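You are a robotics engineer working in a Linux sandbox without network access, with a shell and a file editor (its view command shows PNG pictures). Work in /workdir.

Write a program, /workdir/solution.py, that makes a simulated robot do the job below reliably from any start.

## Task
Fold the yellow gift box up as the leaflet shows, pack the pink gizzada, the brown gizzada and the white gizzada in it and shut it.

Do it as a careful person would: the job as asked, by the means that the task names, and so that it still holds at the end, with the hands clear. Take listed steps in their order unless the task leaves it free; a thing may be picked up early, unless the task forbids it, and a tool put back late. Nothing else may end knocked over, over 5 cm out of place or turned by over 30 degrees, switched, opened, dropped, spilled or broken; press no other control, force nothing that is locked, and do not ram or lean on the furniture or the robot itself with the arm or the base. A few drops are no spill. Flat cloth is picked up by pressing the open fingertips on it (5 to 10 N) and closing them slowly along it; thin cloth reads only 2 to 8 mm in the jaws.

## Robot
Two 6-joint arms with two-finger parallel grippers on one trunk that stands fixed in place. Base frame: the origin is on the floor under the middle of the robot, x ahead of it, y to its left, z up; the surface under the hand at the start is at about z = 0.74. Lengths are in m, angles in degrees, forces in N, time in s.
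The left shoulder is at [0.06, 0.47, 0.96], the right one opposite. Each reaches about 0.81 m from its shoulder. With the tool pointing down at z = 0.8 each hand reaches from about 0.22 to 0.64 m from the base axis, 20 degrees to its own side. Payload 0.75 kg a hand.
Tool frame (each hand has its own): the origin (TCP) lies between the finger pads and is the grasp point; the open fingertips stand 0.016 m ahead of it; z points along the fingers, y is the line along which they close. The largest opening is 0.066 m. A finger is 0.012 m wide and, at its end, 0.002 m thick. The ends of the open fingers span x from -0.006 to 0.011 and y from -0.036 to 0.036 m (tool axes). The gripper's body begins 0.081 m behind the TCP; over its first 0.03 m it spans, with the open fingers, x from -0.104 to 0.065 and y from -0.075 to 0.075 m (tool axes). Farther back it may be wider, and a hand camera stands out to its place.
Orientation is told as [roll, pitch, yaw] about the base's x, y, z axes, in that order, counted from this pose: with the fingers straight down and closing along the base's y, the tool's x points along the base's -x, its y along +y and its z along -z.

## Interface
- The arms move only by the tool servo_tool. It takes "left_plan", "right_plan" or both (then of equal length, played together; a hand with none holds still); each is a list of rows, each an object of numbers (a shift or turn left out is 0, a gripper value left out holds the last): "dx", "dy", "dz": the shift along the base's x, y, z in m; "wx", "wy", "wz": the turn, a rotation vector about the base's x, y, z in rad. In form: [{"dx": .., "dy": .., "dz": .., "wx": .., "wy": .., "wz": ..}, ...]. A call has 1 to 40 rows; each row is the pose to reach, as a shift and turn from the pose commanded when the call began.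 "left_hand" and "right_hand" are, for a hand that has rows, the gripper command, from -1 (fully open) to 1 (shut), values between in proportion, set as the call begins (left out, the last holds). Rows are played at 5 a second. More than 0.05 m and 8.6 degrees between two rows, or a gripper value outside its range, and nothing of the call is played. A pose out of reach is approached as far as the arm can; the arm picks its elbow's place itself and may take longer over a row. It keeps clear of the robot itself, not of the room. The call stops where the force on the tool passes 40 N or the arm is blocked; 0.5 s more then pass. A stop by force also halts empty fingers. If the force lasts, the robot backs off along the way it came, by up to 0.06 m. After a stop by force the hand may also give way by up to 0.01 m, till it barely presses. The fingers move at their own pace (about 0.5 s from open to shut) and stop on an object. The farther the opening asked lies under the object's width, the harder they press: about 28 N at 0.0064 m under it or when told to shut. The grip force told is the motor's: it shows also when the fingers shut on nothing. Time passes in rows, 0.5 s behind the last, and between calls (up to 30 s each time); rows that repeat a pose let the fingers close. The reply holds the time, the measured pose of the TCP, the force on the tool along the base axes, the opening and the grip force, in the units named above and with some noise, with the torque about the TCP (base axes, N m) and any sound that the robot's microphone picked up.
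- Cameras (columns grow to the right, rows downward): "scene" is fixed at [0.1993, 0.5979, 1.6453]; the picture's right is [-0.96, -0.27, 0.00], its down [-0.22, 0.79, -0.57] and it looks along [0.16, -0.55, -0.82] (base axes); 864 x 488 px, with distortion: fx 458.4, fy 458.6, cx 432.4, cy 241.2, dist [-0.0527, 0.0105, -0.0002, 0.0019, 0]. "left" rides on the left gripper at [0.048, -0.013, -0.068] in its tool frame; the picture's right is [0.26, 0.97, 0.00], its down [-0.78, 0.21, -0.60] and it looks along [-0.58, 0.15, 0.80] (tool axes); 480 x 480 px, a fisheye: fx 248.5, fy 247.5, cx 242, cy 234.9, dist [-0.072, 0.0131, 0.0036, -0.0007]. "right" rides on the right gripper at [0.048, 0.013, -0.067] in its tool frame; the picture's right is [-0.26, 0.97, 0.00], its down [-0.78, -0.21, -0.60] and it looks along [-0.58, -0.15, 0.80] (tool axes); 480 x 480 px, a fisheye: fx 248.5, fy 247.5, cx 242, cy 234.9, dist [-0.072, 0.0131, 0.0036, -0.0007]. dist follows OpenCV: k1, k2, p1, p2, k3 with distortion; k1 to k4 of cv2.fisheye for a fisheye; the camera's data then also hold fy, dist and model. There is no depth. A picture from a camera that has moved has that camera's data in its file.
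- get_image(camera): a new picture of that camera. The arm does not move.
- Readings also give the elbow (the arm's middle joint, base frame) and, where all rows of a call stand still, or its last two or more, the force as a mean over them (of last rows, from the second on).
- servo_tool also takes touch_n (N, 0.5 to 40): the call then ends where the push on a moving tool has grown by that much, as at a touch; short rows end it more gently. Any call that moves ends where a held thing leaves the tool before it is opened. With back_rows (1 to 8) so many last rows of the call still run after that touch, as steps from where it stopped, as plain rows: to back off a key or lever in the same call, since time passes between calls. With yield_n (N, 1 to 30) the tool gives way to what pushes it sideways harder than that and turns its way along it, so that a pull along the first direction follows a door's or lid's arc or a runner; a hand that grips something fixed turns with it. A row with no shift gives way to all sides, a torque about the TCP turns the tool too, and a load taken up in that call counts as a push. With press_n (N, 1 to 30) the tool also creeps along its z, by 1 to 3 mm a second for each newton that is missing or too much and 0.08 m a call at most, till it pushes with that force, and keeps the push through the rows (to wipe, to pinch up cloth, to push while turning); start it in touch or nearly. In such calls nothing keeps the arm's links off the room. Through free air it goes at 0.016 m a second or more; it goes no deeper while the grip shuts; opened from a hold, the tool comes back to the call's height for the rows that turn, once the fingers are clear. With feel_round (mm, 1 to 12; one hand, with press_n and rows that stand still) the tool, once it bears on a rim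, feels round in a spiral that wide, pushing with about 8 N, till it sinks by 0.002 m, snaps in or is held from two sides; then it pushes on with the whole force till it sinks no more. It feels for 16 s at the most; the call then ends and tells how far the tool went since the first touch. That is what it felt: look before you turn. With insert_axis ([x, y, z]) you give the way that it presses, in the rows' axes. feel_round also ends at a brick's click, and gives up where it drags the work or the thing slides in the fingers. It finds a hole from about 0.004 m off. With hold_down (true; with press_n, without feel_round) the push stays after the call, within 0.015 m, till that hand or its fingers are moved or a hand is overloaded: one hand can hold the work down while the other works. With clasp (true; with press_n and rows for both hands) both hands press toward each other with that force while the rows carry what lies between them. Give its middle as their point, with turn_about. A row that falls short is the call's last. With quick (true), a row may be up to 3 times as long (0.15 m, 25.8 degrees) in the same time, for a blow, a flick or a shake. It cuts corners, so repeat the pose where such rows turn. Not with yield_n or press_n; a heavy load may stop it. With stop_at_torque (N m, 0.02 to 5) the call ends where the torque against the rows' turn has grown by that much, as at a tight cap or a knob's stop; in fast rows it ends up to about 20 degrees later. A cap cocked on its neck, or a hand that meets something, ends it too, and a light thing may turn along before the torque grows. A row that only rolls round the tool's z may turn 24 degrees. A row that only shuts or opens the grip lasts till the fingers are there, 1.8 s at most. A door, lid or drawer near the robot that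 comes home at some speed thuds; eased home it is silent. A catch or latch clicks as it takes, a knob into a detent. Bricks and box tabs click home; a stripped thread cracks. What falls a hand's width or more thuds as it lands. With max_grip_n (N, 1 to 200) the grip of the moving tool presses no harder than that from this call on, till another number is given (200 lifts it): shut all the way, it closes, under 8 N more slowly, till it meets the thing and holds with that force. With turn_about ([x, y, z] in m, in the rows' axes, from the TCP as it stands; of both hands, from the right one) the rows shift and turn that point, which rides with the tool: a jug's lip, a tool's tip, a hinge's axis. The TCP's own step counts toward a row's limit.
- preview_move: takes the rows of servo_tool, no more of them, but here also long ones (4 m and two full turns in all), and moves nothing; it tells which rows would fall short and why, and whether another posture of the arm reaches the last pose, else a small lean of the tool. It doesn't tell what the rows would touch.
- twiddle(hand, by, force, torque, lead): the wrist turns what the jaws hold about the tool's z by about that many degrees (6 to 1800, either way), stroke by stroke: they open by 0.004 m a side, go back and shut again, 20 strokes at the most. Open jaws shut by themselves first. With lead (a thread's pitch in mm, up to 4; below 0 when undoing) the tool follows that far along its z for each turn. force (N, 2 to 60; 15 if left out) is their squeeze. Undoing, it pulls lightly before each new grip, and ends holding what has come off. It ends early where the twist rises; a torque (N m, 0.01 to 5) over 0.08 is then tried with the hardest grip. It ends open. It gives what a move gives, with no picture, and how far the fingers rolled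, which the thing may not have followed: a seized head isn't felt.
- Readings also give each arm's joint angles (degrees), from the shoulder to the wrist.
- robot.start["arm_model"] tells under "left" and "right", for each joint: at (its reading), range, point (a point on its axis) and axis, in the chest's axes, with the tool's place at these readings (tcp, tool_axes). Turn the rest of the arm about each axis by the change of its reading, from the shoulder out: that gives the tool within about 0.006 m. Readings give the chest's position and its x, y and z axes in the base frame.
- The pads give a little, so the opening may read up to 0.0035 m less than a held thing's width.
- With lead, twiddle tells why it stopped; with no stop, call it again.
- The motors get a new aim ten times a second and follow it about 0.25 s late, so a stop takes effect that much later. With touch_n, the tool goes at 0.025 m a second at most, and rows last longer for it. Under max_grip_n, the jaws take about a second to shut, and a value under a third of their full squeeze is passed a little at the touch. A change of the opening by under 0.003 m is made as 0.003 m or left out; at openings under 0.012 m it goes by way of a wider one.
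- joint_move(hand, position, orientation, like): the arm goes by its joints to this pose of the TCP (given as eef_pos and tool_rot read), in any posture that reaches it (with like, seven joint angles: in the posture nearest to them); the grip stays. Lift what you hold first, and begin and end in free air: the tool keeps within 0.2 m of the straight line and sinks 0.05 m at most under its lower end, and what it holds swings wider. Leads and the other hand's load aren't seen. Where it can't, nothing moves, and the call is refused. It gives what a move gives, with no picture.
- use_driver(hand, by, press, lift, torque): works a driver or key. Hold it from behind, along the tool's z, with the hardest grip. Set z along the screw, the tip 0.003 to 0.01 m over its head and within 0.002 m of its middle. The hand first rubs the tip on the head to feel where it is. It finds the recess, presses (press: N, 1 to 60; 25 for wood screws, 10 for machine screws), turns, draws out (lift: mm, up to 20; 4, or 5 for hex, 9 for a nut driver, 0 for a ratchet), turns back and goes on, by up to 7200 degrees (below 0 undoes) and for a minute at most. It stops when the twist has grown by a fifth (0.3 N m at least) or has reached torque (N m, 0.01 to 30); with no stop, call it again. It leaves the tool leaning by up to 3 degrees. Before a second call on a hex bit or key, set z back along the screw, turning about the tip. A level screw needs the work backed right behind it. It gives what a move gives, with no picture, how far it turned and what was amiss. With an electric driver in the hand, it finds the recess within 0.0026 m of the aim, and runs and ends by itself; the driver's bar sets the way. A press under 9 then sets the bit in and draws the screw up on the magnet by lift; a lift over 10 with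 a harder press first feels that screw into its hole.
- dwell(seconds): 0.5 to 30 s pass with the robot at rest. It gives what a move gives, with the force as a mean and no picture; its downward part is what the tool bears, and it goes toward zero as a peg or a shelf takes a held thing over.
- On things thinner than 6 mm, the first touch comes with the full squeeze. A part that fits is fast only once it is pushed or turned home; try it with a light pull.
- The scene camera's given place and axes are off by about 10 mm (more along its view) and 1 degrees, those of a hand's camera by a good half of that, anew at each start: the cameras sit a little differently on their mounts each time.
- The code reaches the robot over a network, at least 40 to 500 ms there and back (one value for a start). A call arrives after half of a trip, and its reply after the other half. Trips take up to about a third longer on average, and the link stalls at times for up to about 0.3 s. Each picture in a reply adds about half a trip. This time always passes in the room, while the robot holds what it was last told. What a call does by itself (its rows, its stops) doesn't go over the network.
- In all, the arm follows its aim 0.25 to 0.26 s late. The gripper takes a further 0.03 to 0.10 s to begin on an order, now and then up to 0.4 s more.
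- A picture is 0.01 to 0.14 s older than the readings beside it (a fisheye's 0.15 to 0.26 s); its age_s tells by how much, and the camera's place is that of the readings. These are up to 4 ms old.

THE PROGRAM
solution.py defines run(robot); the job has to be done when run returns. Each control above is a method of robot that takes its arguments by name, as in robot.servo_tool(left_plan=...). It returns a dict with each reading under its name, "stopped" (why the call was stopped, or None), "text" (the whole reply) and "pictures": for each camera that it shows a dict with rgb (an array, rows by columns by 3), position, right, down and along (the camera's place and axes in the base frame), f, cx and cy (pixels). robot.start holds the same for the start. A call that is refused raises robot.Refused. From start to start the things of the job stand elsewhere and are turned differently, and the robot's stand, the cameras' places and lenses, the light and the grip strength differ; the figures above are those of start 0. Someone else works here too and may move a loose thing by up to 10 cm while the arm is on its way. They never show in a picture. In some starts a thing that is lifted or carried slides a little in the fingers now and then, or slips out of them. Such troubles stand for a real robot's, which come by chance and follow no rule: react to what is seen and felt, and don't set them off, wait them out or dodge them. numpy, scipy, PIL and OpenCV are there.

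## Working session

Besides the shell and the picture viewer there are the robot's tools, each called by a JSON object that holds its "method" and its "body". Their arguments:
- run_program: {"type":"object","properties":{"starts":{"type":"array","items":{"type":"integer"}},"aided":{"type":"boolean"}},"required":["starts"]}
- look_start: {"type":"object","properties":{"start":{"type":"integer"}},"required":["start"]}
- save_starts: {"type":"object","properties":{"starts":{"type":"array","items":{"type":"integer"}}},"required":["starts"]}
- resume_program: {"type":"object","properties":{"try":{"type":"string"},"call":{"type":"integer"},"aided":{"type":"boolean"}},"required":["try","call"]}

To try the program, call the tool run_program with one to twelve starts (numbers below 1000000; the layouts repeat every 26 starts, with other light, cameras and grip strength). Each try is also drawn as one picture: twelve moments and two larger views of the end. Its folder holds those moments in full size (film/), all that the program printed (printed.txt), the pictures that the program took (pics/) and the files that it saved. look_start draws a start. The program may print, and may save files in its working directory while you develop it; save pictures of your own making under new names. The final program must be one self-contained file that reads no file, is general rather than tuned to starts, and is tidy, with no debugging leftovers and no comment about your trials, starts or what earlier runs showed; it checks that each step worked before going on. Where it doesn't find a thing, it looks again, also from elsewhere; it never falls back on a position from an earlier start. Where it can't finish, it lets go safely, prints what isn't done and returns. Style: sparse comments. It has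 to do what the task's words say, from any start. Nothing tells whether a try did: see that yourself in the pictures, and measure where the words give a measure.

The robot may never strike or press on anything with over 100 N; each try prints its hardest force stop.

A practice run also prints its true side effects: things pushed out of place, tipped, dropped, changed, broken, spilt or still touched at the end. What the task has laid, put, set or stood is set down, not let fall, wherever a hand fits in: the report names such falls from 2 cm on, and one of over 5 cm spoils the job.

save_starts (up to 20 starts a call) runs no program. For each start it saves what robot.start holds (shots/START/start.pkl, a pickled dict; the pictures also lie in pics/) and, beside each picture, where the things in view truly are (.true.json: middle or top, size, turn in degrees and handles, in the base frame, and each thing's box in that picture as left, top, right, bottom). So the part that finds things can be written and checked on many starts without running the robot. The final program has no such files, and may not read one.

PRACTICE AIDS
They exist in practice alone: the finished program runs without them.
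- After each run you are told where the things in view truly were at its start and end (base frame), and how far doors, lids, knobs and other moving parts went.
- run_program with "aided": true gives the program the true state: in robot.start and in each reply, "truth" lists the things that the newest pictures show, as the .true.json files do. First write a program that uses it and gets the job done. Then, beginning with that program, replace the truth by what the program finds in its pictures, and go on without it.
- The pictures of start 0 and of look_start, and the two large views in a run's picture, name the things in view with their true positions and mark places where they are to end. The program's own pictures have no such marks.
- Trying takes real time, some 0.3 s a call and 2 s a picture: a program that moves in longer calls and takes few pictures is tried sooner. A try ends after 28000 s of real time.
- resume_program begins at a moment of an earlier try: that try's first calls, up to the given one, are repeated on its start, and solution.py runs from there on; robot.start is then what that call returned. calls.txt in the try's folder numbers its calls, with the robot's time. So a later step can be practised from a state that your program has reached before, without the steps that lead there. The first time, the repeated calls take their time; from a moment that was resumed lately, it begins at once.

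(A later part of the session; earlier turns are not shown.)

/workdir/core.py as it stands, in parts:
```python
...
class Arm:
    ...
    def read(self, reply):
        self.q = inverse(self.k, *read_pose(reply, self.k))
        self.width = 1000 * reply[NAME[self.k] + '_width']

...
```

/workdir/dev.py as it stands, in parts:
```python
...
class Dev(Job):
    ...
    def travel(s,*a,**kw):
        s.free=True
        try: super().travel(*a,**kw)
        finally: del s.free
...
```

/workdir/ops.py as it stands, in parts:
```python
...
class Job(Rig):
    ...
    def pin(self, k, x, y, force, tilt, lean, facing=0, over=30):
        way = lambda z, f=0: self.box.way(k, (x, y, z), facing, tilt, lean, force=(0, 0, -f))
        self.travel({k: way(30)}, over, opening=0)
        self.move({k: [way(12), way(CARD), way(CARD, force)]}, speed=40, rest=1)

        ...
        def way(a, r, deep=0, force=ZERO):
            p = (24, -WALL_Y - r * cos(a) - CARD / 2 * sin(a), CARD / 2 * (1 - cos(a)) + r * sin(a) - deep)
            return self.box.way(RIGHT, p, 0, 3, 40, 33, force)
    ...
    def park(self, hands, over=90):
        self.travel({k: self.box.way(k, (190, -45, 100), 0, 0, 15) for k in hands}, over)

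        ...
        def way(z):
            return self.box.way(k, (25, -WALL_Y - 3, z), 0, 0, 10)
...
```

```bash
cd /workdir && cat blank.py ops.py solution.py
```

```text
from core import *

# ---------------------------------------------------------------- the box (x along it, y toward the lid)

CARD = 3.
WALL_Y, SIDE_X, EAR_X, WING_X, WALL, LID, TOP, INNER = 51.6, 108.2, 105., 97., 48., 99.5, 6.9, 46.


def mirrored(half):
    return half + [(-x, y) for x, y in half[::-1]]


# panel: (the panel that carries it, a point of its crease, the crease's axis and sense, outline on the flat blank)
PANELS = {
    'floor': (None, (0, 0), 0, 1, mirrored([(108.2, -51.6), (108.2, 51.6)])),
    'F': ('floor', (0, -51.6), 0, -1, mirrored([(105, -99.6), (105, -51.6)])),
    'B': ('floor', (0, 51.6), 0, 1, mirrored([(105, 51.6), (105, 99.6)])),
    'L': ('B', (0, 99.6), 0, 1, mirrored([(97, 99.6), (97, 199.1)])),
    'T': ('L', (0, 199.1), 0, 1, mirrored([(92.4, 199.1), (92.4, 222), (86, 236), (73, 241.5)])),
}
for side, sign in (('l', LEFT), ('r', RIGHT)):
    for part, carrier, crease, shape in (
            ('fe', 'F', 105, [(105, -97.5), (128, -97.5), (151, -83), (151, -57), (147, -52.5), (105, -52.5)]),
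            ('be', 'B', 105, [(105, 52.5), (147, 52.5), (151, 57), (151, 83), (128, 97.5), (105, 97.5)]),
            ('w', 'L', 97, [(97, 101), (112, 107), (126, 125), (137, 153), (137, 178), (97, 194)]),
            ('o', 'floor', 108.2, [(108.2, -51.6), (156.3, -51.6), (156.3, 51.6), (108.2, 51.6)]),
            ('t', side + 'o', 156.3, [(156.3, -48.5), (163.2, -48.5), (163.2, 48.5), (156.3, 48.5)]),
            ('i', side + 't', 163.2, [(163.2, -48.5), (209, -46), (209, 46), (163.2, 48.5)])):
        PANELS[side + part] = (carrier, (sign * crease, 0), 1, -sign, [(sign * x, y) for x, y in shape[::sign]])
HINGES = list(PANELS)[1:]


def folded(angle):
    """For each panel, the turn and shift that take it from the flat blank to its place."""
    poses = {'floor': (np.eye(3), ZERO)}
    for name in HINGES:
        carrier, point, axis, sense, _ = PANELS[name]
        (R, t), turn, point = poses[carrier], about(axis, sense * angle[name]), vec(*point, CARD / 2)
        poses[name] = R @ turn, t + R @ (point - turn @ point)
    return poses


class Box:
    def __init__(self):
        self.place, self.angle = vec(0, 0, 0), dict.fromkeys(HINGES, 0.)

    @property
    def yaw(self):
        return self.place[2]

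    def world(self, p):
        return p @ about(2, self.yaw).T + vec(*self.place[:2], TABLE)

    def local(self, p):
        return (p - vec(*self.place[:2], TABLE)) @ about(2, self.yaw)

    def point(self, panel, p, **angles):
        R, t = folded({**self.angle, **angles})[panel]
        return R @ p + t

    def way(self, k, p, facing=0, tilt=0, lean=0, finger=0, force=ZERO, corner=True):
        """A way in the box's frame, told for the right hand and mirrored for the left.

        facing: bearing of the camera's side of the hand; tilt: slope of the closing line; lean: turn about that line.
        p and force belong to the lowest corner of a fingertip that lies finger mm along the closing line."""
        R = about(2, facing) @ about(0, tilt) @ about(1, lean) @ np.diag([1., -1, -1])
        arm = R @ vec(np.clip(lean, -6, 6) * corner, finger, 0)
        M = about(2, self.yaw) @ np.diag([k, 1., 1])
        force = M @ force
        return Way(self.world((p - arm) * vec(k, 1, 1)), M @ R @ np.diag([1., k, 1]), force, np.cross(M @ arm, force))

    def grasp(self, k, panel, x, y, bearing, back=0, force=ZERO, **angles):
        """A way with the pads on both faces of a panel; x, y and the bearing of the wrist are told on the flat blank."""
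        turn, shift = folded({**self.angle, **angles})[panel]
        R = turn @ about(2, bearing) @ np.array([[0, 0, -1.], [1, 0, 0], [0, -1, 0]])
        p = turn @ vec(x, y, CARD / 2) + shift - back * R[:, 2]
        M = about(2, self.yaw) @ np.diag([k, 1., 1])
        return Way(self.world(p * vec(k, 1, 1)), M @ R @ np.diag([1., k, 1]), M @ force)
from blank import *


class Job(Rig):
    def __init__(self, robot):
        super().__init__(robot)
        self.box = Box()

    def note(self, tag=''):
        pass

    def raise_hands(self, hands, by, opening=None):
        ways = {k: self.arm[k].target() for k in hands}
        self.move({k: [Way(w.p, w.R), Way(w.p + (0, 0, by), w.R)] for k, w in ways.items()}, opening=opening)

    def pin(self, k, x, y, force, tilt, lean, facing=0, over=30):
        way = lambda z, f=0: self.box.way(k, (x, y, z), facing, tilt, lean, force=(0, 0, -f))
        self.travel({k: way(30)}, over, opening=0)
        self.move({k: [way(12), way(CARD), way(CARD, force)]}, speed=40, rest=1)

    def pry(self, hands, x, y, facing, lean, grip, end=-28):
        """Bends up a flat flap: one fingertip holds the blank down at x, y while the other lifts the flap's edge."""
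        level = dict.fromkeys(hands, .8)

        def ways(z, tilt, width=66, press=0):
            return {k: self.box.way(k, (x, y, z), facing, level[k] + tilt, lean, -width / 2, (0, 0, -press)) for k in hands}

        def arc(tilts, press=12):
            return {k: [ways(2, t, np.interp(t, (-30, 0), (55, 59)), press)[k] for t in tilts] for k in hands}

        self.travel(ways(14, 4), 50, opening=66)
        self.move({k: [ways(5, 4)[k], ways(5, 4, press=7)[k]] for k in hands}, speed=25, rest=2)
        table = {k: self.arm[k].fingertip(1)[2] for k in hands}
        for _ in range(3):
            self.move(ways(2, 0, press=12), rest=2)
            hover = {k: self.arm[k].fingertip(1)[2] - table[k] for k in hands}
            for k in hands:
                level[k] += (hover[k] + .35) / 1.15 if hover[k] > .3 else -1
            print('   hover', {k: round(h, 1) for k, h in hover.items()}, level)
            if min(hover.values()) > .3:
                break
            level.update({k: level[k] - (h + .35) / 1.15 for k, h in hover.items() if h > .3})
        self.move(ways(2, 0, press=12))
        self.move(ways(2, 0, 59, 12), opening=44, grip=grip, rest=5)
        self.note('grip')
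        self.move(arc((-1, -2.5)), turn=4)
        self.move(arc(np.linspace(-4, end, 5)), turn=18)
        self.note('lift')
        held = min(self.arm[k].width for k in hands) > 48
        if held:
            self.wait(4)
        self.move(arc((-20, -12), 8), turn=25)
        self.move(ways(35, 0), opening=66, speed=60)
        self.note('free')
        return held

    def lift_front(self):
        return self.pry(NAME, 78, -39, 0, 22, 13)

    def bear_down(self, k, most=26):
        """Presses harder till the fingertips are down at their way."""
        for _ in range(3):
            way = self.arm[k].target()
            short = self.arm[k].pose().p[2] - way.p[2]
            print('   short', round(short, 1), way.force.round())
            if short < .8 or way.force[2] <= -most:
                break
            self.move({k: way._replace(force=vec(*way.force[:2], max(way.force[2] - 2 * short, -most)))}, rest=2)

    def fold_front(self):
        def way(a, r, deep=0, force=ZERO):
            p = (24, -WALL_Y - r * cos(a) - CARD / 2 * sin(a), CARD / 2 * (1 - cos(a)) + r * sin(a) - deep)
            return self.box.way(RIGHT, p, 0, 3, 40, 33, force)
        start = self.box.angle['F']
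        deep = min(WALL * sin(start) - 2, 9)
        self.travel({RIGHT: way(0, 55, -20)}, 0)
        self.pin(LEFT, 6, 12, 22, 0, 40)
        self.move({RIGHT: [way(0, 55, -2), way(start, WALL, deep)]}, speed=40)
        up = [way(a, WALL, deep, (0, np.interp(a, (30, 90), (8, 6)), 4 * cos(a))) for a in np.linspace(start, 90, 8)]
        over = [way(a, WALL - deep, 0, np.interp(a, (130, 153), (7, 14)) * vec(0, .7 * sin(a), cos(a))) for a in np.linspace(100, 153, 6)]
        self.move({LEFT: self.arm[LEFT].target()._replace(force=self.box.way(LEFT, ZERO, force=(0, -3, -22)).force)})
        for w in up[:4], up[4:], over:
            self.move({RIGHT: w}, speed=40)
            self.note('push')
        self.bear_down(RIGHT)
        self.note('down')
        self.wait(8)
        self.note('dwell')
        self.move({RIGHT: [way(a, WALL - deep) for a in (150, 130, 110, 90, 70)] + [way(70, 80)]}, speed=50)
        self.raise_hands([LEFT], 60)
        self.note('free')

    def fold_back(self):
        box = self.box

        def scoop(x, z):
            return box.way(RIGHT, (x, 163, z), 90, 50, 0, 15)

        def carry(a, press=0, bend=1):
            wing, bearing = np.interp(a, (10, 40, 70, 110, 148), (38, 22, 8, 0, -12)), np.interp(a, (10, 70), (0, 25))
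            force = 3.2 * bend * vec(0, -sin(a), cos(a)) - press * vec(0, cos(a), sin(a))
            return box.grasp(RIGHT, 'rw', 116, 163, bearing, force=force, B=a, L=6 * bend * min(a / 30, 1), rw=wing)

        def push(a, z=-1, press=0):
            return box.way(LEFT, box.point('B', (0, WALL_Y + 40, z), B=a), 0, 0, 20, force=(0, 0, -press))
        self.travel({RIGHT: scoop(148, 14)}, 50, opening=30)
        self.pin(LEFT, 0, 6, 18, 22, 10, over=70)
        self.move({RIGHT: [scoop(146, 4), scoop(124, 4), scoop(124, 14)]}, speed=30)
        self.move({RIGHT: carry(8, bend=0)}, opening=0, grip=25, speed=30, rest=3)
        self.note('grip')
        self.move({RIGHT: [carry(a) for a in np.linspace(20, 86, 6)] + [carry(86, 14)]}, speed=60)
        self.note('up')
        self.move({LEFT: [box.way(LEFT, p, 0, 22, 10) for p in ((0, 6, CARD), (0, -5, 70), (200, -30, 90))]})
        self.note('unpinned')
        self.move({RIGHT: [carry(a, np.interp(a, (90, 130), (14, 5))) for a in np.linspace(95, 138, 5)]}, speed=60)
        self.note('over')
        self.travel({LEFT: push(138, -30)}, 130)
        self.move({LEFT: [push(138, -3), push(146, press=8), push(153, press=14)]}, speed=25)
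        self.move({RIGHT: carry(146, bend=0)})
        self.note('pushed')
        self.bear_down(LEFT)
        self.note('down')
        self.wait(8)
        self.note('dwell')
        self.move({LEFT: [push(145), push(138, -20)]}, speed=40)
        self.park([LEFT], 130)
        self.move({RIGHT: [carry(a, bend=0) for a in (130, 110, 90)]}, speed=60)
        self.jaws([RIGHT], 30)
        w = self.arm[RIGHT].target()
        self.move({RIGHT: Way(w.p - 50 * w.R[:, 2], w.R)})
        self.note('free')

    def park(self, hands, over=90):
        self.travel({k: self.box.way(k, (190, -45, 100), 0, 0, 15) for k in hands}, over)

    def place_box(self, k, x, y):
        """Takes the raised front wall between the pads and slides the box to x, y, square to the robot."""
        def way(z):
            return self.box.way(k, (25, -WALL_Y - 3, z), 0, 0, 10)
        self.travel({k: way(65)}, 75, opening=36)
        self.move({k: way(27)}, speed=60)
        self.jaws([k], 0, grip=15, rest=4)
        self.box.place = vec(x, y, -90)
        self.move({k: way(27)}, speed=40, turn=15, rest=2)
        self.jaws([k], 36)
        self.raise_hands([k], 48)

    def fold_ear(self, k, side, most=148):
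        box, ear = self.box, 'rbe' if side > 0 else 'rfe'

        def way(a, out=0, push=0, wide=0):
            p, q = (box.point(ear, (EAR_X + 32, side * (WALL_Y + 28), z), **{ear: a}) for z in (-3, -2))
            return box.way(k, p + (out, side * wide, 0), -23 if side > 0 else 0, 0, 56, force=push * (q - p), corner=False)
        wide = 14 - 46 * sin(min(box.angle[NAME[k][0] + ear[1:]], 0))
        self.travel({k: way(0, 45, wide=wide)}, 0, opening=0)
        self.move({k: way(0, wide=wide)}, speed=80)
        self.move({k: [way(a, push=2.5) for a in np.linspace(0, most, 10)]}, speed=45)
        self.wait(6)
        self.note('dwell')
        self.move({k: [way(a) for a in np.linspace(most, 70, 5)] + [way(70, 60)]}, speed=80)
        self.note('free')

    def right_walls(self, k):
        """Nudges the back and front walls upright and lets them go slowly."""
        for side in (1, -1):
            def way(x, y):
                return self.box.way(k, (x, side * y, 38), -23 if side > 0 else 0, 0, 56, corner=False)
            self.travel({k: way(175, 88)}, 0)
            self.move({k: [way(92, 88), way(92, 68)]})
            self.move({k: [way(92, 53), way(92, 66)]}, speed=12)
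            self.move({k: [way(92, 84), way(175, 84)]})
            self.note('wall')

    def fold_ears(self, k, last=False):
        self.travel({k: self.box.way(k, (215, -60, 75), 0, 0, 45)}, 0)
        self.pin(-k, 0, 14, 15, 25, 6, over=75)
        for side in (-1, 1):
            self.fold_ear(k, side)
        if last:
            self.right_walls(k)
        self.raise_hands([-k], 72)
        self.park([k])

    def raise_side(self, k):
        box = self.box
        outer, top, inner = (box.angle[NAME[k][0] + part] for part in 'oti')

        def hand(p, force=ZERO):
            return box.way(k, p, 90, 15, -6, 33, force, corner=False)

        def lift(a, more=0):
            bend = np.clip((a - outer) / 3, 0, 5) + more / 2
            edge = box.point('ri', (211, -5, 0), ro=a, rt=top + bend, ri=inner + bend)
            total = a + top + inner + 2 * bend
            slope, deep = max(total, 75), np.interp(total, (45, 85), (gap - 1, 15))
            along, normal = vec(cos(total), 0, sin(total)), vec(-sin(total), 0, cos(total))
            force = 1.5 * normal - np.interp(total, (40, 65), (5, 0)) * along
            return hand(edge - deep * vec(cos(slope), 0, sin(slope)), force)

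        gap = box.point('ri', (211, -5, 0), ro=outer, rt=top, ri=inner)[2]
        print('   gap', gap)
        self.travel({k: hand((222, -5, 12))}, 40, opening=66)
        self.pin(-k, 40, 0, 15, 26, -6, facing=90, over=75)
        self.move({k: [hand((220, -5, 1)), lift(outer)]}, speed=25)
        self.note('under')
        for a in ((outer + 5, outer + 15), (30, 45), (60, 75, 90)):
            self.move({k: [lift(x) for x in a]}, speed=40)
            self.note(f'lift {a[-1]:.0f}')
        self.move({k: [lift(90, more) for more in (15, 30, 45)]}, speed=50)
        self.note('over')
        self.move({k: [hand(p) for p in ((110, -5, 95), (165, -5, 85), (190, -5, 100))]})
        self.note('free')

    def roll_side(self, k):
        box = self.box
        outer, top, inner = (box.angle[NAME[k][0] + part] for part in 'oti')

        def hand(p, tilt=15, width=48):
            return box.way(k, p, 90, tilt, -6, -width / 2, corner=False)

        def face(a, z=-1):
            return box.point('ri', (197, -5, z), ro=a, rt=top, ri=inner)

        def roll(total):
            p = box.point('ri', (197, -5, -1), ro=90, rt=np.interp(total, (90, 240), (0, 90)),
                          ri=np.interp(total, (90, 240, 270), (0, 60, 90)))
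            tilt = np.interp(total, (140, 160, 185, 215), (15, 22, 20, 0))
            width = min((110 - p[0]) / cos(tilt), 48) if total > 170 else 48
            return hand(p, tilt, width), width

        start = face(outer, -18)
        self.move({k: [hand(vec(start[0] + 5, -5, 110)), hand(start)]}, opening=48)
        self.note('behind')
        self.move({k: [hand(face(a)) for a in np.linspace(outer, 90, 4)]}, speed=50)
        self.note('upright')
        def go(totals):
            for total in totals:
                way, width = roll(total)
                try:
                    self.move({k: way}, opening=width, speed=60)
                except Slipped:
                    self.move({k: way}, opening=width, speed=60)
                self.note(f'roll {total}')
        go((140, 160, 180, 200, 215, 226, 236, 245, 254, 262, 270))
        self.jaws([k], 0, grip=25)
        self.note('squeeze')
        w = self.arm[k].target()
        self.move({k: Way(w.p - (0, 0, 3), w.R, vec(0, 0, -12))}, rest=3)
        self.note('down')
        self.move({k: Way(w.p, w.R)})
        self.jaws([k], 36)
        self.note('open')
        self.raise_hands([k], 65)
        self.raise_hands([-k], 35)
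        self.note('free')

    def hold_walls(self, k):
        """Draws the front and back walls upright by the top edges of their ears and holds the box down."""
        def way(x, z, press=0):
            return self.box.way(k, (x, 0, z), 0, 0, 60, force=(0, 0, -press))
        self.park([k])
        self.travel({k: way(150, 70)}, 0, opening=64)
        self.move({k: [way(88, 60), way(88, 49), way(88, 47, 9)]}, speed=50, rest=2)
        self.note('on')
        self.move({k: way(88, 44, 10)}, opening=30, grip=7.5, rest=8)
        self.note('walls')
import sys; sys.path.insert(0,'/workdir')
from dev import *
def run(robot): drive(robot,['j.park([RIGHT]),j.place_box(LEFT,390,-10),j.track(),j.note()','j.fold_ears(RIGHT),j.box.angle.update(rfe=88,rbe=88),j.track()','j.fold_ears(LEFT,True),j.box.angle.update(lfe=88,lbe=88),j.park([RIGHT]),j.track(),j.note()',
'j.pry([RIGHT],152,0,90,-15,7,-30),j.track()','j.raise_side(RIGHT),j.box.angle.update(ro=50,rt=15,ri=10),j.track()','j.roll_side(RIGHT),j.track()','j.park(NAME),j.note()'],resume=('040_start22',59))
```

```bash
cd /workdir && cat dev.py geo.py d.sh p.sh
```

```text
import pickle,traceback,sys
from ops import *
np.set_printoptions(precision=1,suppress=True,linewidth=200)
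SHORT={'front wall':'F','back wall':'B','lid':'L','tuck flap':'T'}
for s in ('left','right'):
    for a,b in (('front ear','fe'),('back ear','be'),('outer wall','o'),('wall top','t'),('inner wall','i'),('lid wing','w')): SHORT[s+' '+a]=s[0]+b
class Spy:
    def __init__(s,robot,n=0): s.r=robot;s.n=n;s.start=robot.start;s.truth=robot.start.get('truth');s.Refused=robot.Refused;s.pics=[]
    def __getattr__(s,name):
        def f(**kw):
            r=getattr(s.r,name)(**kw);s.n+=1;s.truth=r.get('truth',s.truth)
            extra=[l for l in r['text'].split('\n') if not l.startswith(('t:','left_','right_','chest','left joints','right joints','stop'))]
            if name!='get_image' and (extra or r['stopped']): print('  !!',r['stopped'],str(extra)[:300])
            return r
        return f
REF={'F':((0,-75.5),(0,-51.6)),'B':((0,75.6),(0,51.6)),'L':((0,149.5),(0,99.6)),'T':((0,219.9),(0,199.1))}
for s_,k_ in (('l',-1),('r',1)):
    for n_,c_,p_ in (('fe',(127,-74.1),(105,-76.2)),('be',(127,74.1),(105,76.2)),('w',(114,150.6),(97,148)),('o',(132.5,0),(108.2,0)),('t',(159.8,0),(156.3,0)),('i',(186.3,0),(163.2,0))):
        REF[s_+n_]=((k_*c_[0],c_[1]),(k_*p_[0],p_[1]))
def true_state(t):
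    t=t['things'] if isinstance(t,dict) else t
    T={x['name']:x for x in t};b=T['yellow gift box']
    S={SHORT[n[16:]]:x for n,x in T.items() if 'now' in x};A={n:x['now'] for n,x in S.items()}
    miss=set()
    for n in S:
        while (n:=PANELS[n][0])!='floor':
            if n not in A: miss.add(n)
    miss=sorted(miss)
    def f(x):
        F=folded({**dict.fromkeys(HINGES,0),**A,**dict(zip(miss,x[6:]))});R=about(2,x[2])@exp_rot([x[4],x[5],0]);o=vec(x[0],x[1],740+x[3])
        r=[R@(0,0,1.5)+o-1000*vec(*b['centre']),[x[2]-b['yaw']],.3*x[4:6]/(1+10*b['tilt'])*5,x[6:]*.001]
        for n,v in S.items():
            for key,p in zip(('centre','pivot'),REF[n]): r.append(R@(F[n][0]@vec(*p,1.5)+F[n][1])+o-1000*vec(*v[key]))
        return np.concatenate(r)
    x=least_squares(f,np.r_[1000*vec(*b['centre'][:2]),b['yaw'],0,0,0,np.full(len(miss),45.)]).x
    A.update(zip(miss,x[6:]))
    return x[:3],A,b['tilt'],{n.split()[0]:vec(*x['centre'])*1000 for n,x in T.items() if n.endswith('gizzada')}
def fmt(A): return ' '.join(f'{n}={A[n]:.0f}' for n in sorted(A) if abs(A[n])>.5 or abs(OLD.get(n,0))>1)
CAL22={LEFT:np.r_[.42,.72,-.65,-1.31,3.47,-1.52,11.36,1.67,2.73+1,np.zeros(6)],RIGHT:np.r_[-1.79,.03,0,5.33,-2.35,.62,-8.16,-4.31,.7+1,np.zeros(6)]}
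SEEN={};OLD={}
class Dev(Job):
    verbose=True;last=''
    def note(s,tag=''):
        o=f'{s.robot.n} {tag}'
        if s.verbose:
          for k,a in s.arm.items():
            sig=(tuple(a.goal),round(a.width/3))
            if SEEN.get(k)==sig: continue
            SEEN[k]=sig
            p=s.box.local(a.pose().p);e=p-s.box.local(a.target().p)
            o+=f' | {NAME[k][0]} {p.round().astype(int)} e{e.round().astype(int)} w{a.width:.0f} g{s.reply[NAME[k]+"_finger_force"]:.0f}'
        if s.robot.truth:
            x,A,tilt,_=true_state(s.robot.truth);d=s.box.local(np.r_[x[:2],TABLE])[:2]
            o+=f' | box d{d} {wrap(x[2]-s.box.yaw):.1f} {"tilt %s "%tilt if tilt else ""}{fmt({n:v for n,v in A.items() if abs(v-OLD.get(n,0))>1.2 or not tag})}';OLD.update({n:v for n,v in A.items() if abs(v-OLD.get(n,0))>1.2})
        print(o,flush=True)
    def play(s,rows,options):
        import geo
        c={}
        if s.verbose:
          n=max(map(len,rows.values()));W=s._ways[:] if 0 else None
          for i in sorted(set(list(range(0,n,1 if s.free else 2))+[n-1])):
            h={}
            for k,a in s.arm.items():
                w=a.width if NAME[k]+'_hand' not in options else 33*(1-options[NAME[k]+'_hand'])
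                h[k]=(s._aimed[k][min(i,len(s._aimed[k])-1)] if k in rows and s._aimed[k] else a.target(),w)
            for key,v in geo.clear(s.box,h,leaf=635-s.box.place[0]).items(): c[key]=min(v,c.get(key,1e9))
          c={k:v for k,v in c.items() if s.free and v<4 and not k.endswith('floor') or not ('.f' in k.split('/')[0] and '.' not in k.split('/')[1] and k.split('/')[1] not in('table','leaflet'))}
          t=geo.worst(c,s.margin)
          if t and t!=Dev.last: print('   ~',s.robot.n+1,t)
          Dev.last=t
        for k in rows: del s._aimed[k][:len(rows[k])]
        s.send(rows,options)
    def send(s,rows,options): Job.play(s,rows,options)
    margin=8;free=False
    def travel(s,*a,**kw):
        s.free=True
        try: super().travel(*a,**kw)
        finally: del s.free
    def move(s,*a,**kw):
        s._aimed={k:[] for k in NAME}
        for k,arm in s.arm.items(): arm.aim=(lambda k,arm:lambda w:(s._aimed[k].append(w),Arm.aim(arm,w))[1])(k,arm)
        try: super().move(*a,**kw)
        except Slipped: raise
        except Trouble:
            for k,p in a[0].items():
                for w in (p if isinstance(p,list) else [p]): print('    q',NAME[k],s.arm[k].solve(w).round())
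            raise
        finally:
            for arm in s.arm.values(): del arm.aim
    def shot(s,c='scene'): return s.robot.get_image(camera=c)
class Truthy(Dev):
    def track(s,*a,**kw):
        x,A,_,G=true_state(s.robot.truth);s.box.place=x;s.box.angle.update(A);s.cakes=G
def drive(robot,stages,resume=None,cls=Truthy):
    if robot is None: return dry(stages,resume)
    spy=Spy(robot,resume[1] if resume else 0);job=cls(spy);hist={}
    try:
        if resume:
            hist=pickle.load(open(f'/workdir/runs/{resume[0]}/hist.pkl','rb'));hist={n:v for n,v in hist.items() if n<=resume[1]}
            job.__dict__.update(pickle.loads(hist[resume[1]]))
        else:
            job.synchronise()
            if cls is Truthy:
                for k in NAME: job.arm[k].errors=CAL22[k]
                job.track()
        for st in stages:
            eval(st,dict(globals(),j=job)) if isinstance(st,str) else st(job)
            hist[spy.n]=pickle.dumps({k:v for k,v in job.__dict__.items() if k!='robot'})
            print('== done',st if isinstance(st,str) else st.__name__,'call',spy.n,'t',job.reply['t'])
    except Exception: print(traceback.format_exc()[-900:]);job.note('exc')
    finally: pickle.dump(hist,open('hist.pkl','wb'));print('\n'*3+' '*3000)
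def tips(j,k):
    a=j.arm[k];p,R=a.pose()[:2]
    return [min((j.box.local(p+R@vec(x,s*k*a.width/2,0)) for x in(-6,6)),key=lambda v:v[2]) for s in(-1,1)]
class FakeRobot:
    n=0;truth=None
class Dry(Dev):
    def track(s,*a,**kw): pass
    def note(s,tag=''): pass
    def wait(s,t): pass
    def shot(s,c=0): pass
    def send(s,rows,options):
        s.robot.n+=1
        for k in rows:
            a=s.arm[k];a.q=a.goal;a.command=rows[k][-1]
            if NAME[k]+'_hand' in options: a.width=33*(1-options[NAME[k]+'_hand'])
def dry(stages,resume):
    job=Dry.__new__(Dry);job.robot=FakeRobot();job.robot.n=resume[1]
    job.__dict__.update(pickle.loads(pickle.load(open(f'/workdir/runs/{resume[0]}/hist.pkl','rb'))[resume[1]]))
    for st in stages:
        eval(st,dict(globals(),j=job)) if isinstance(st,str) else st(job)
        print('== dry',st if isinstance(st,str) else st.__name__,job.robot.n)
    return job
from blank import *
from scipy.spatial import ConvexHull
from functools import lru_cache
np.set_printoptions(precision=1,suppress=True,linewidth=200)
def bx(x,y,z): return np.array([(a,b,c) for a in x for b in y for c in z],float)
class Part:
    def __init__(s,V):
        h=ConvexHull(V);s.V=V[h.vertices];s.E=np.unique(h.equations.round(6),axis=0);s.T=V[h.simplices]
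        e={tuple(sorted((t[i],t[i-1]))) for t in h.simplices for i in range(3)}
        s.P=np.concatenate([np.linspace(V[a],V[b],int(norm(V[a]-V[b])/6)+2) for a,b in e])
    def dist(s,P): return (P@s.E[:,:3].T+s.E[:,3]).max(1).min()
@lru_cache(None)
def parts(k,w):
    D={}
    for s,n in ((1,'f+'),(-1,'f-')):
        V=np.r_[bx((-6,6),(0,2),(0,)),bx((-20,20),(0,20),(-40,)),bx((-29,29),(2,26),(-60,)),bx((-29,29),(4,28),(-68,)),bx((-22,22),(5,28),(-97,))]
        V[:,1]=s*(V[:,1]+w/2);D[n]=Part(V)
    D['rail']=Part(bx((-32,23),(-75,75),(-97,-118)))
    D['body']=Part(np.r_[bx((-40,20),(-26,26),(-118,)),bx((-38,38),(-38,38),(-160,-235))])
    D['d405']=Part(np.array([(x,y,z) for y in(-23,23) for x,z in((-40,-147),(-76,-153),(-108,-135),(-100,-107),(-66,-125),(-40,-128))],float))
    D['cam']=Part(np.array([(x,k*12+y,z) for y in(-12,12) for x,z in((22,-104),(22,-98),(50,-84),(63,-96),(48,-111))],float))
    return D
def _pts(poly):
    poly=np.array(poly,float)
    e=np.concatenate([np.linspace(a,b,int(norm(a-b)/2)+2) for a,b in zip(poly,np.roll(poly,-1,0))])
    g=np.mgrid[poly[:,0].min():poly[:,0].max():3,poly[:,1].min():poly[:,1].max():3].reshape(2,-1).T
    g=g[[cv2.pointPolygonTest(poly.astype(np.float32),tuple(p),False)>0 for p in g]]
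    p=np.r_[e,g];return np.c_[p,np.full(len(p),1.5)]
PTS={n:_pts(v[4]) for n,v in PANELS.items()}
ARM={k:Arm.__new__(Arm) for k in NAME}
for k,a in ARM.items(): a.k=k;a.errors=np.zeros(15)
def mkbox(x=360,y=0,**A):
    b=Box();b.place=vec(x,y,-90)
    for n,v in A.items():
        for m in ([n] if n in HINGES else ['l'+n,'r'+n]): b.angle[m]=v
    return b
def forearm(k,way):
    q=ARM[k].solve(way);J=chain(k,q)[3];return np.linspace(J[3],J[2],12)
def clear(box,hands,leaf=270):
    """hands: {k:(way,width)} -> {label: clearance}"""
    F=folded(box.angle);W={n:box.world(PTS[n]@F[n][0].T+F[n][1]) for n in PTS};out={}
    for k,(way,w) in hands.items():
        h=NAME[k][0].upper();D=parts(k,round(w))
        for n,P in W.items():
            Q=(P-way.p)@way.R
            for m,part in D.items():
                lo,hi=part.V.min(0)-30,part.V.max(0)+30;q=Q[((Q>lo)&(Q<hi)).all(1)]
                if len(q): out[f'{h}.{m}/{n}']=part.dist(q)-1.5
        for m,part in D.items():
            V=part.V@way.R.T+way.p
            if m[0]!='f': out[f'{h}.{m}/table']=V[:,2].min()-TABLE
            else: out[f'{h}.{m}/table']=V[part.V[:,2]<-30][:,2].min()-TABLE+15
            out[f'{h}.{m}/stand']=np.maximum(V[:,0]-185,V[:,2]-880).min()+10
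            out[f'{h}.{m}/leaflet']=(box.place[0]+leaf+.3*(V[:,2]-TABLE)-V[:,0]).min()
        q=ARM[k].solve(way);m=np.minimum(q-LIMITS[0],LIMITS[1]-q);out[f'{h}.joint{m.argmin()+1}']=m.min()*2
    if len(hands)==2:
        for k in NAME:
            (a,wa),(b,wb)=hands[k],hands[-k]
            for m,p in parts(k,round(wa)).items():
                Q=(p.P@a.R.T+a.p-b.p)@b.R
                for n,o in parts(-k,round(wb)).items():
                    key=f'L.{m}/R.{n}' if k==LEFT else f'L.{n}/R.{m}';out[key]=min(out.get(key,1e9),o.dist(Q))
            for n,o in parts(-k,round(wb)).items(): out[f'{NAME[k][0].upper()}.arm/{n}']=o.dist((forearm(k,a)-b.p)@b.R)-30
    return out
def worst(c,lim=12,skip=(),n=8): return ' '.join(f'{k}={v:.0f}' for k,v in sorted(c.items(),key=lambda x:x[1]) if v<lim and not any(s in k for s in skip))[:n*22]
def low(c,skip=()): return min(v for k,v in c.items() if not any(s in k for s in skip))
def render(box,hands,az=20,el=25,size=420,scale=1.,centre=(0,0,80)):
    V=about(0,el-90)@about(2,-az);T=[];F=folded(box.angle)
    for n,v in PANELS.items():
        p=np.c_[v[4],np.full(len(v[4]),1.5)]@F[n][0].T+F[n][1];c=p.mean(0)
        T+=[(np.array([c,a,b]),(40,200,240),(1,2)) for a,b in zip(p,np.roll(p,-1,0))]
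    for k,(way,w) in hands.items():
        for part in parts(k,round(w)).values(): T+=[(box.local(t@way.R.T+way.p),(200,140,110) if k==LEFT else (120,130,200),None) for t in part.T]
    im=np.full((size,size,3),255,np.uint8);Z=np.full((size,size),-1e9);yy,xx=np.mgrid[:size,:size]
    for t,col,e in T:
        u=(t-centre)@V.T*scale*[1,-1,1]+[size/2,size/2,0];n=np.cross(u[1]-u[0],u[2]-u[0])
        if abs(n[2])<1e-6: continue
        m=np.zeros((size,size),np.uint8);cv2.fillConvexPoly(m,np.int32(u[:,:2]*8),1,8,3);m=m>0
        z=np.clip(u[0,2]-(n[0]*(xx[m]-u[0,0])+n[1]*(yy[m]-u[0,1]))/n[2],u[:,2].min(),u[:,2].max());ok=z>Z[m];n/=norm(n)
        i=(yy[m][ok],xx[m][ok]);Z[i]=z[ok];im[i]=np.array(col)*(.5+.5*abs(n@[.3,-.5,.81]))
    return im
def show(frames,views=((0,5),(90,5),(25,40)),**kw):
    cv2.imwrite('m.png',np.vstack([np.hstack([render(b,h,*v,**kw) for v in views]) for b,h in frames]))
from scipy.optimize import minimize
def optimise(f,x0,step,n=250,tries=1):
    """f(x)->dict of clearances"""
    def cost(x):
        v=np.array(list(f(x).values()));return np.log(np.exp(-np.minimum(v,60)/3).sum())*3
    x0=np.array(x0,float);step=np.broadcast_to(step,x0.shape)
    for _ in range(tries): x0=minimize(cost,x0,method='Nelder-Mead',options=dict(maxfev=n,initial_simplex=np.r_[[x0],x0+np.diag(step)])).x
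    print(x0.round(),worst(f(x0),25,n=7));return x0
def merge(cs):
    c={}
    for d in cs:
        for k,v in d.items(): c[k]=min(v,c.get(k,1e9))
    return c
cd /workdir; python3 -c "import solution; solution.run(None)" 2>&1 | tail -${1:-40}
#!/bin/bash
d=$(ls -d runs/${1}* | tail -1); grep -v '^\s*$' $d/printed.txt | cut -c1-${2:-260}
```

```bash
cd /workdir && ./d.sh 60; ls runs | tail -5; ls runs/040_start22; ls start0/pics
```

```text
== dry j.park([RIGHT]),j.place_box(LEFT,390,-10),j.track(),j.note() 66
   ~ 72 R.rail/rw=6
   ~ 73 R.rail/rw=7
== dry j.fold_ears(RIGHT),j.box.angle.update(rfe=88,rbe=88),j.track() 79
   ~ 80 L.rail/T=-11
   ~ 86 L.rail/lw=7
== dry j.fold_ears(LEFT,True),j.box.angle.update(lfe=88,lbe=88),j.park([RIGHT]),j.track(),j.note() 101
   hover {1: np.float64(1.6)} {1: np.float64(2.4967250065647777)}
   ~ 108 R.rail/F=5 R.cam/rw=8
== dry j.pry([RIGHT],152,0,90,-15,7,-30),j.track() 110
   gap 1.6148972709326745
   ~ 112 L.cam/lw=-2 L.cam/L=-2 L.cam/T=-1
   ~ 113 L.cam/L=-3 L.cam/lw=-3
   ~ 118 L.cam/L=-3 L.cam/lw=-3 R.cam/T=7
   ~ 119 L.cam/L=-3 L.cam/lw=-3
== dry j.raise_side(RIGHT),j.box.angle.update(ro=50,rt=15,ri=10),j.track() 119
   ~ 125 L.cam/L=-3 L.cam/lw=-3 R.cam/rw=6
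   ~ 126 L.cam/L=-3 L.cam/lw=-3 R.cam/rw=5 R.cam/L=6
   ~ 127 L.cam/L=-3 L.cam/lw=-3 R.cam/rw=5 R.cam/L=5
   ~ 128 L.cam/L=-3 L.cam/lw=-3 R.cam/rw=5 R.cam/L=6
   ~ 129 L.cam/L=-3 L.cam/lw=-3 R.cam/rw=4 R.cam/L=5
   ~ 130 L.cam/L=-3 L.cam/lw=-3 R.cam/rw=5 R.cam/L=5
   ~ 131 L.cam/L=-3 L.cam/lw=-3 R.cam/rw=4 R.cam/L=5
   ~ 132 L.cam/L=-3 L.cam/lw=-3 R.cam/rw=5 R.cam/L=6
   ~ 134 L.cam/L=-3 L.cam/lw=-3 R.cam/rw=4 R.cam/L=6
   ~ 136 L.cam/L=-3 L.cam/lw=-3 R.cam/rw=5 R.cam/L=6
   ~ 137 L.cam/L=-3 L.cam/lw=-3 R.cam/rw=6 R.cam/L=6
   ~ 138 L.cam/L=-3 L.cam/lw=-3
== dry j.roll_side(RIGHT),j.track() 138
   ~ 139 L.cam/T=-1 L.cam/L=1 R.f+/ri=2 L.cam/lw=3
== dry j.park(NAME),j.note() 139
036_start22
037_start22
038_start22
039_start22
040_start22
calls.txt
film
film.png
hist.pkl
printed.txt
solution.py
000_left.json
000_left.png
000_right.json
000_right.png
000_scene.json
000_scene.png
```

View /workdir/start0/pics/000_scene.png

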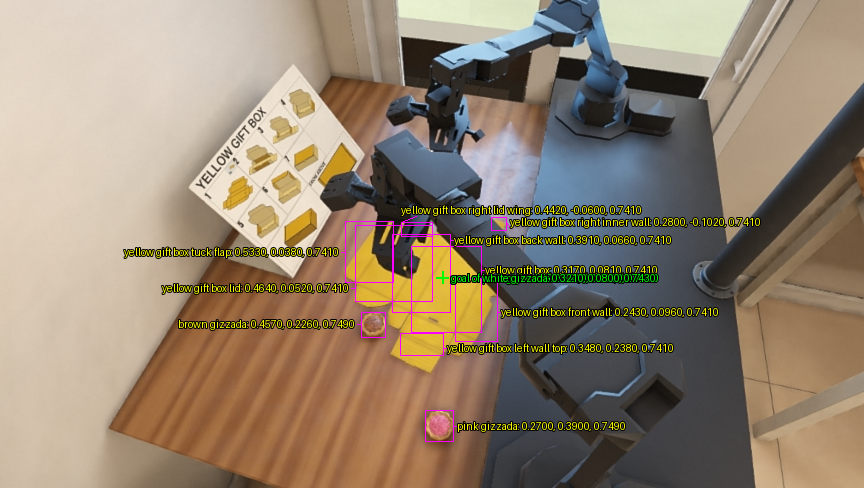

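```bash
cd /workdir && python3 - <<'E'
import re
s=open('ops.py').read()
s=s.replace("""        self.travel({k: self.box.way(k, (215, -60, 75), 0, 0, 45)}, 0)
        self.pin(-k, 0, 14""","""        self.park([k])
        self.travel({k: self.box.way(k, (215, -60, 75), 0, 0, 45)}, 0)
        self.pin(-k, 0, 14""")
s=s.replace("self.pin(-k, 40, 0, 15, 26, -6, facing=90, over=75)","self.pin(-k, 40, -6, 15, 26, -10, facing=90, over=75)")
s=s.replace("return box.way(k, p, 90, tilt, -6, -width / 2, corner=False)","return box.way(k, p, 90, tilt, -9, -width / 2, corner=False)")
open('ops.py','w').write(s)
E
./d.sh 60
```

```text
== dry j.park([RIGHT]),j.place_box(LEFT,390,-10),j.track(),j.note() 66
   ~ 73 R.rail/rw=6
   ~ 74 R.rail/rw=7
== dry j.fold_ears(RIGHT),j.box.angle.update(rfe=88,rbe=88),j.track() 80
   ~ 88 L.rail/lw=7
== dry j.fold_ears(LEFT,True),j.box.angle.update(lfe=88,lbe=88),j.park([RIGHT]),j.track(),j.note() 103
   hover {1: np.float64(1.6)} {1: np.float64(2.4967250065647777)}
   ~ 110 R.rail/F=5 R.cam/rw=8
== dry j.pry([RIGHT],152,0,90,-15,7,-30),j.track() 112
   gap 1.6148972709326745
   ~ 114 L.cam/lw=7 L.cam/L=7
   ~ 115 L.cam/lw=6 L.cam/L=6
   ~ 120 L.cam/lw=6 L.cam/L=6 R.cam/T=7
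   ~ 121 L.cam/lw=6 L.cam/L=6
== dry j.raise_side(RIGHT),j.box.angle.update(ro=50,rt=15,ri=10),j.track() 121
   ~ 133 L.cam/lw=6 L.cam/L=6 R.cam/rw=8
   ~ 136 L.cam/lw=6 L.cam/L=6
   ~ 137 L.cam/lw=6 L.cam/L=6 R.cam/rw=8
   ~ 139 L.cam/lw=6 L.cam/L=6
== dry j.roll_side(RIGHT),j.track() 140
   ~ 141 R.f+/ri=2
== dry j.park(NAME),j.note() 141
```

{"method": "resume_program", "body": {"try": "runs/040_start22", "call": 59, "aided": true}}

```text
start 22: the program ran to its end; ended at 298 s after 67 calls; force stops 1, the hardest at 57 N; side effects: gift box is still touched; picture: runs/041_start22/film.png
truly, at the start (base frame, m): yellow gift box middle [0.337, -0.035, 0.741], turned -88.0 degrees; pink gizzada middle [0.285, 0.345, 0.749], turned -114.0 degrees; yellow gift box inside top [0.341, -0.035, 0.743], turned -88.0 degrees; brown gizzada middle [0.434, 0.212, 0.749], turned -131.0 degrees; white gizzada middle [0.42, -0.29, 0.749], turned 139.0 degrees; yellow gift box right outer wall middle [0.341, -0.167, 0.741], turned to -0.0 degrees (shut 90.0, open 0.0); yellow gift box right front ear middle [0.267, -0.165, 0.741], turned to -0.0 degrees (shut 90.0, open 0.0); yellow gift box right wall top middle [0.342, -0.195, 0.741], turned to 0.0 degrees (shut 90.0, open 0.0); yellow gift box left inner wall middle [0.33, 0.151, 0.741], turned to 0.0 degrees (shut 90.0, open 0.0); yellow gift box right inner wall middle [0.343, -0.221, 0.741], turned to 0.0 degrees (shut 90.0, open 0.0); yellow gift box left wall top middle [0.331, 0.125, 0.741], turned to 0.0 degrees (shut 90.0, open 0.0); yellow gift box right back ear middle [0.415, -0.159, 0.741], turned to 0.0 degrees (shut 90.0, open 0.0); yellow gift box front wall middle [0.261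, -0.038, 0.741], turned to 0.0 degrees (shut 90.0, open 0.0); yellow gift box left back ear middle [0.406, 0.095, 0.741], turned to 0.0 degrees (shut 90.0, open 0.0); yellow gift box left outer wall middle [0.332, 0.098, 0.741], turned to -0.0 degrees (shut 90.0, open 0.0); yellow gift box back wall middle [0.412, -0.032, 0.741], turned to -0.0 degrees (shut 90.0, open 0.0)
truly, at the end (base frame, m): yellow gift box middle [0.397, -0.015, 0.741], turned -93.0 degrees; pink gizzada middle [0.285, 0.345, 0.749], turned -114.0 degrees; brown gizzada middle [0.442, 0.222, 0.749], turned -125.0 degrees; white gizzada middle [0.42, -0.29, 0.749], turned 139.0 degrees; yellow gift box right inner wall middle [0.387, -0.201, 0.742], turned to 2.3 degrees (shut 90.0, open 0.0); yellow gift box left front ear middle [0.372, 0.088, 0.765], turned to 99.3 degrees (shut 90.0, open 0.0); yellow gift box front wall middle [0.344, -0.012, 0.765], turned to 86.6 degrees (shut 90.0, open 0.0); yellow gift box right wall top middle [0.388, -0.174, 0.742], turned to -0.8 degrees (shut 90.0, open 0.0); yellow gift box back wall middle [0.454, -0.018, 0.765], turned to 77.4 degrees (shut 90.0, open 0.0); yellow gift box left outer wall middle [0.404, 0.118, 0.742], turned to 0.0 degrees (shut 90.0, open 0.0); yellow gift box right outer wall middle [0.39, -0.147, 0.742], turned to 0.2 degrees (shut 90.0, open 0.0); yellow gift box left back ear middle [0.465, 0.108, 0.762], turned to -13.3 degrees (shut 90.0, open 0.0); yellow gift box left wall top middle [0.406, 0.145, 0.742], turned to 0.0 degrees (shut 90.0, open 0.0); yellow gift box lid middle [0.47, -0.019, 0.837], turned to 0.3 degrees (shut 90.0, open 0.0); yellow gift box right front ear middle [0.361, -0.116, 0.765], turned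 to 93.6 degrees (shut 90.0, open 0.0); yellow gift box right back ear middle [0.426, -0.125, 0.768], turned to 79.4 degrees (shut 90.0, open 0.0)
truly, parts that move: yellow gift box right outer wall turns from 90 (shut) to 0 (open) degrees: -0 at the start, -0.1 to 1 on the way, 0.2 at the end; yellow gift box right front ear turns from 90 (shut) to 0 (open) degrees: -0 at the start, -78.1 to 158.9 on the way, 93.6 at the end; yellow gift box right wall top turns from 90 (shut) to 0 (open) degrees: 0 at the start, -0.9 to 1.7 on the way, -0.8 at the end; yellow gift box left inner wall turns from 90 (shut) to 0 (open) degrees: 0 at the start, 0 to 0 on the way, 0 at the end; yellow gift box right inner wall turns from 90 (shut) to 0 (open) degrees: 0 at the start, 0 to 2.3 on the way, 2.3 at the end; yellow gift box left wall top turns from 90 (shut) to 0 (open) degrees: 0 at the start, 0 to 0 on the way, 0 at the end; yellow gift box right back ear turns from 90 (shut) to 0 (open) degrees: 0 at the start, -28.5 to 136.7 on the way, 79.4 at the end; yellow gift box front wall turns from 90 (shut) to 0 (open) degrees: 0 at the start, 0 to 160.6 on the way, 86.6 at the end
```

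```bash
cd /workdir && ./p.sh 041
```

```text
66  | l [-20 -50  76] e[0 1 0] w36 g0 | r [199 -74 103] e[ 0 -1  2] w30 g0 | box d[0. 0.] 0.0 B=86 F=89 L=1 lfe=-44 rfe=-44 ro=1 rw=3
== done j.park([RIGHT]),j.place_box(LEFT,390,-10),j.track(),j.note() call 66 t 157.8
74 dwell | l [ 5 15  5] e[-1  2  1] w0 g26 | r [ 77 -38  31] e[-3 -7  1] w0 g25 | box d[-2.   2.7] 0.1 F=82 lbe=-13 rbe=-13 rfe=159
   ~ 75 R.rail/rw=7
75 free | r [181 -23  30] e[1 1 0] w0 g26 | box d[-1.9  2.7] 0.1 rfe=94
79 dwell | r [81 36 34] e[1 3 3] w0 g26 | box d[-1.7  2.8] 0.2 B=77 rbe=137
80 free | r [181  26  32] e[1 1 1] w0 g26 | box d[-1.7  2.8] 0.1 rbe=80
== done j.fold_ears(RIGHT),j.box.angle.update(rfe=88,rbe=88),j.track() call 82 t 198.8
90 dwell | l [-81 -33  32] e[-1  2 -1] w0 g25 | r [ 6 25  3] e[12 11  0] w0 g26 | box d[13.8 16.4] -5.7 F=60 lfe=168
91 free | l [-180  -29   32] e[ 0 -1 -1] w0 g25 | box d[13.8 16.4] -5.8 F=77 lfe=99
95 dwell | l [-79  41  37] e[1 3 3] w0 g25 | box d[13.7 16.5] -5.7 
96 free | l [-182   30   35] e[-1  0  0] w0 g25 | box d[13.7 16.5] -5.7 
100 wall | l [-176   84   36] e[-1  0 -2] w0 g25 | box d[13.5 16.5] -5.8 
104 wall | l [-175  -86   37] e[ 0 -2 -1] w0 g26 | box d[13.3 16.5] -5.7 
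107  | l [-187  -77  100] e[-1  1 -1] w0 g25 | r [180 -40 103] e[-1  2  1] w0 g26 | box d[0. 0.] 0.0 B=78 F=78 L=-1 lbe=-13 lfe=99 rbe=80 rfe=94 rw=3
== done j.fold_ears(LEFT,True),j.box.angle.update(lfe=88,lbe=88),j.park([RIGHT]),j.track(),j.note() call 107 t 259.7
   hover {1: np.float64(1.5)} {1: np.float64(2.417373457640932)}
112 grip | r [183   4   3] e[ 2 -2  1] w60 g8 | box d[ 1.5 -0. ] -0.1 
114 lift | r [176   8  15] e[ 0  2 -1] w43 g0 | box d[ 0.  -5.9] 2.5 F=87 rfe=98 ri=2
116 free | r [185   7  36] e[0 1 1] w66 g0 | box d[-4.1 -8.2] 2.3 rfe=94
== done j.pry([RIGHT],152,0,90,-15,7,-30),j.track() call 116 t 276.1
   gap 1.5976849687836197
120 under | l [-39  -1   4] e[ 1 -1  1] w0 g25 | r [180  -5  10] e[1 0 1] w66 g0 | box d[0.5 0.2] 0.0 
121 lift 15 | r [162  -9  47] e[-10  -4   2] w66 g0 | box d[0.5 0.2] 0.0 
122 lift 45 | r [137  -7  86] e[-4 -2  2] w66 g0 | box d[0.5 0.2] 0.0 
123 lift 90 | r [68 -7 98] e[-3 -2  0] w66 g0 | box d[0.5 0.2] 0.0 
124 over | r [45 -7 83] e[-1 -2 -1] w66 g0 | box d[0.5 0.2] 0.0 
125 free | r [157  -6 108] e[-1 -1  0] w66 g0 | box d[0.5 0.2] 0.0 
== done j.raise_side(RIGHT),j.box.angle.update(ro=50,rt=15,ri=10),j.track() call 125 t 295.1
   ~ 126 R.joint6=3
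  !! stopped in row 9 (right hand): the force on the tool passed its limit at 57 N (the readings are from after the stop); the commanded pose is now the measured one []
    q right [  34.   11.  120.    7.   36. -153.]
    q right [  35.   31.  122.   25.   15. -172.]
^^^^^^^^^^^^^^^^^^^^^^^^
  File "/workdir/dev.py", line 82, in move
    try: super().move(*a,**kw)
         ~~~~~~~~~~~~^^^^^^^^^
  File "/workdir/core.py", line 221, in move
    self.play({k: x[i:i + 40] for k, x in rows.items()}, dict(options))
    ~~~~~~~~~^^^^^^^^^^^^^^^^^^^^^^^^^^^^^^^^^^^^^^^^^^^^^^^^^^^^^^^^^^
  File "/workdir/dev.py", line 72, in play
    s.send(rows,options)
    ~~~~~~^^^^^^^^^^^^^^
  File "/workdir/dev.py", line 73, in send
    def send(s,rows,options): Job.play(s,rows,options)
                              ~~~~~~~~^^^^^^^^^^^^^^^^
  File "/workdir/core.py", line 241, in play
    raise (Slipped if 'left the tool' in why else Trouble)(f'a move was cut short ({why})')
core.Trouble: a move was cut short (stopped in row 9 (right hand): the force on the tool passed its limit at 57 N (the readings are from after the stop); the commanded pose is now the measured one)
126 exc | l [-39  -1   5] e[0 0 0] w0 g25 | r [224  -5   8] e[0 0 0] w48 g0 | box d[0.6 0.4] -0.0 
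```

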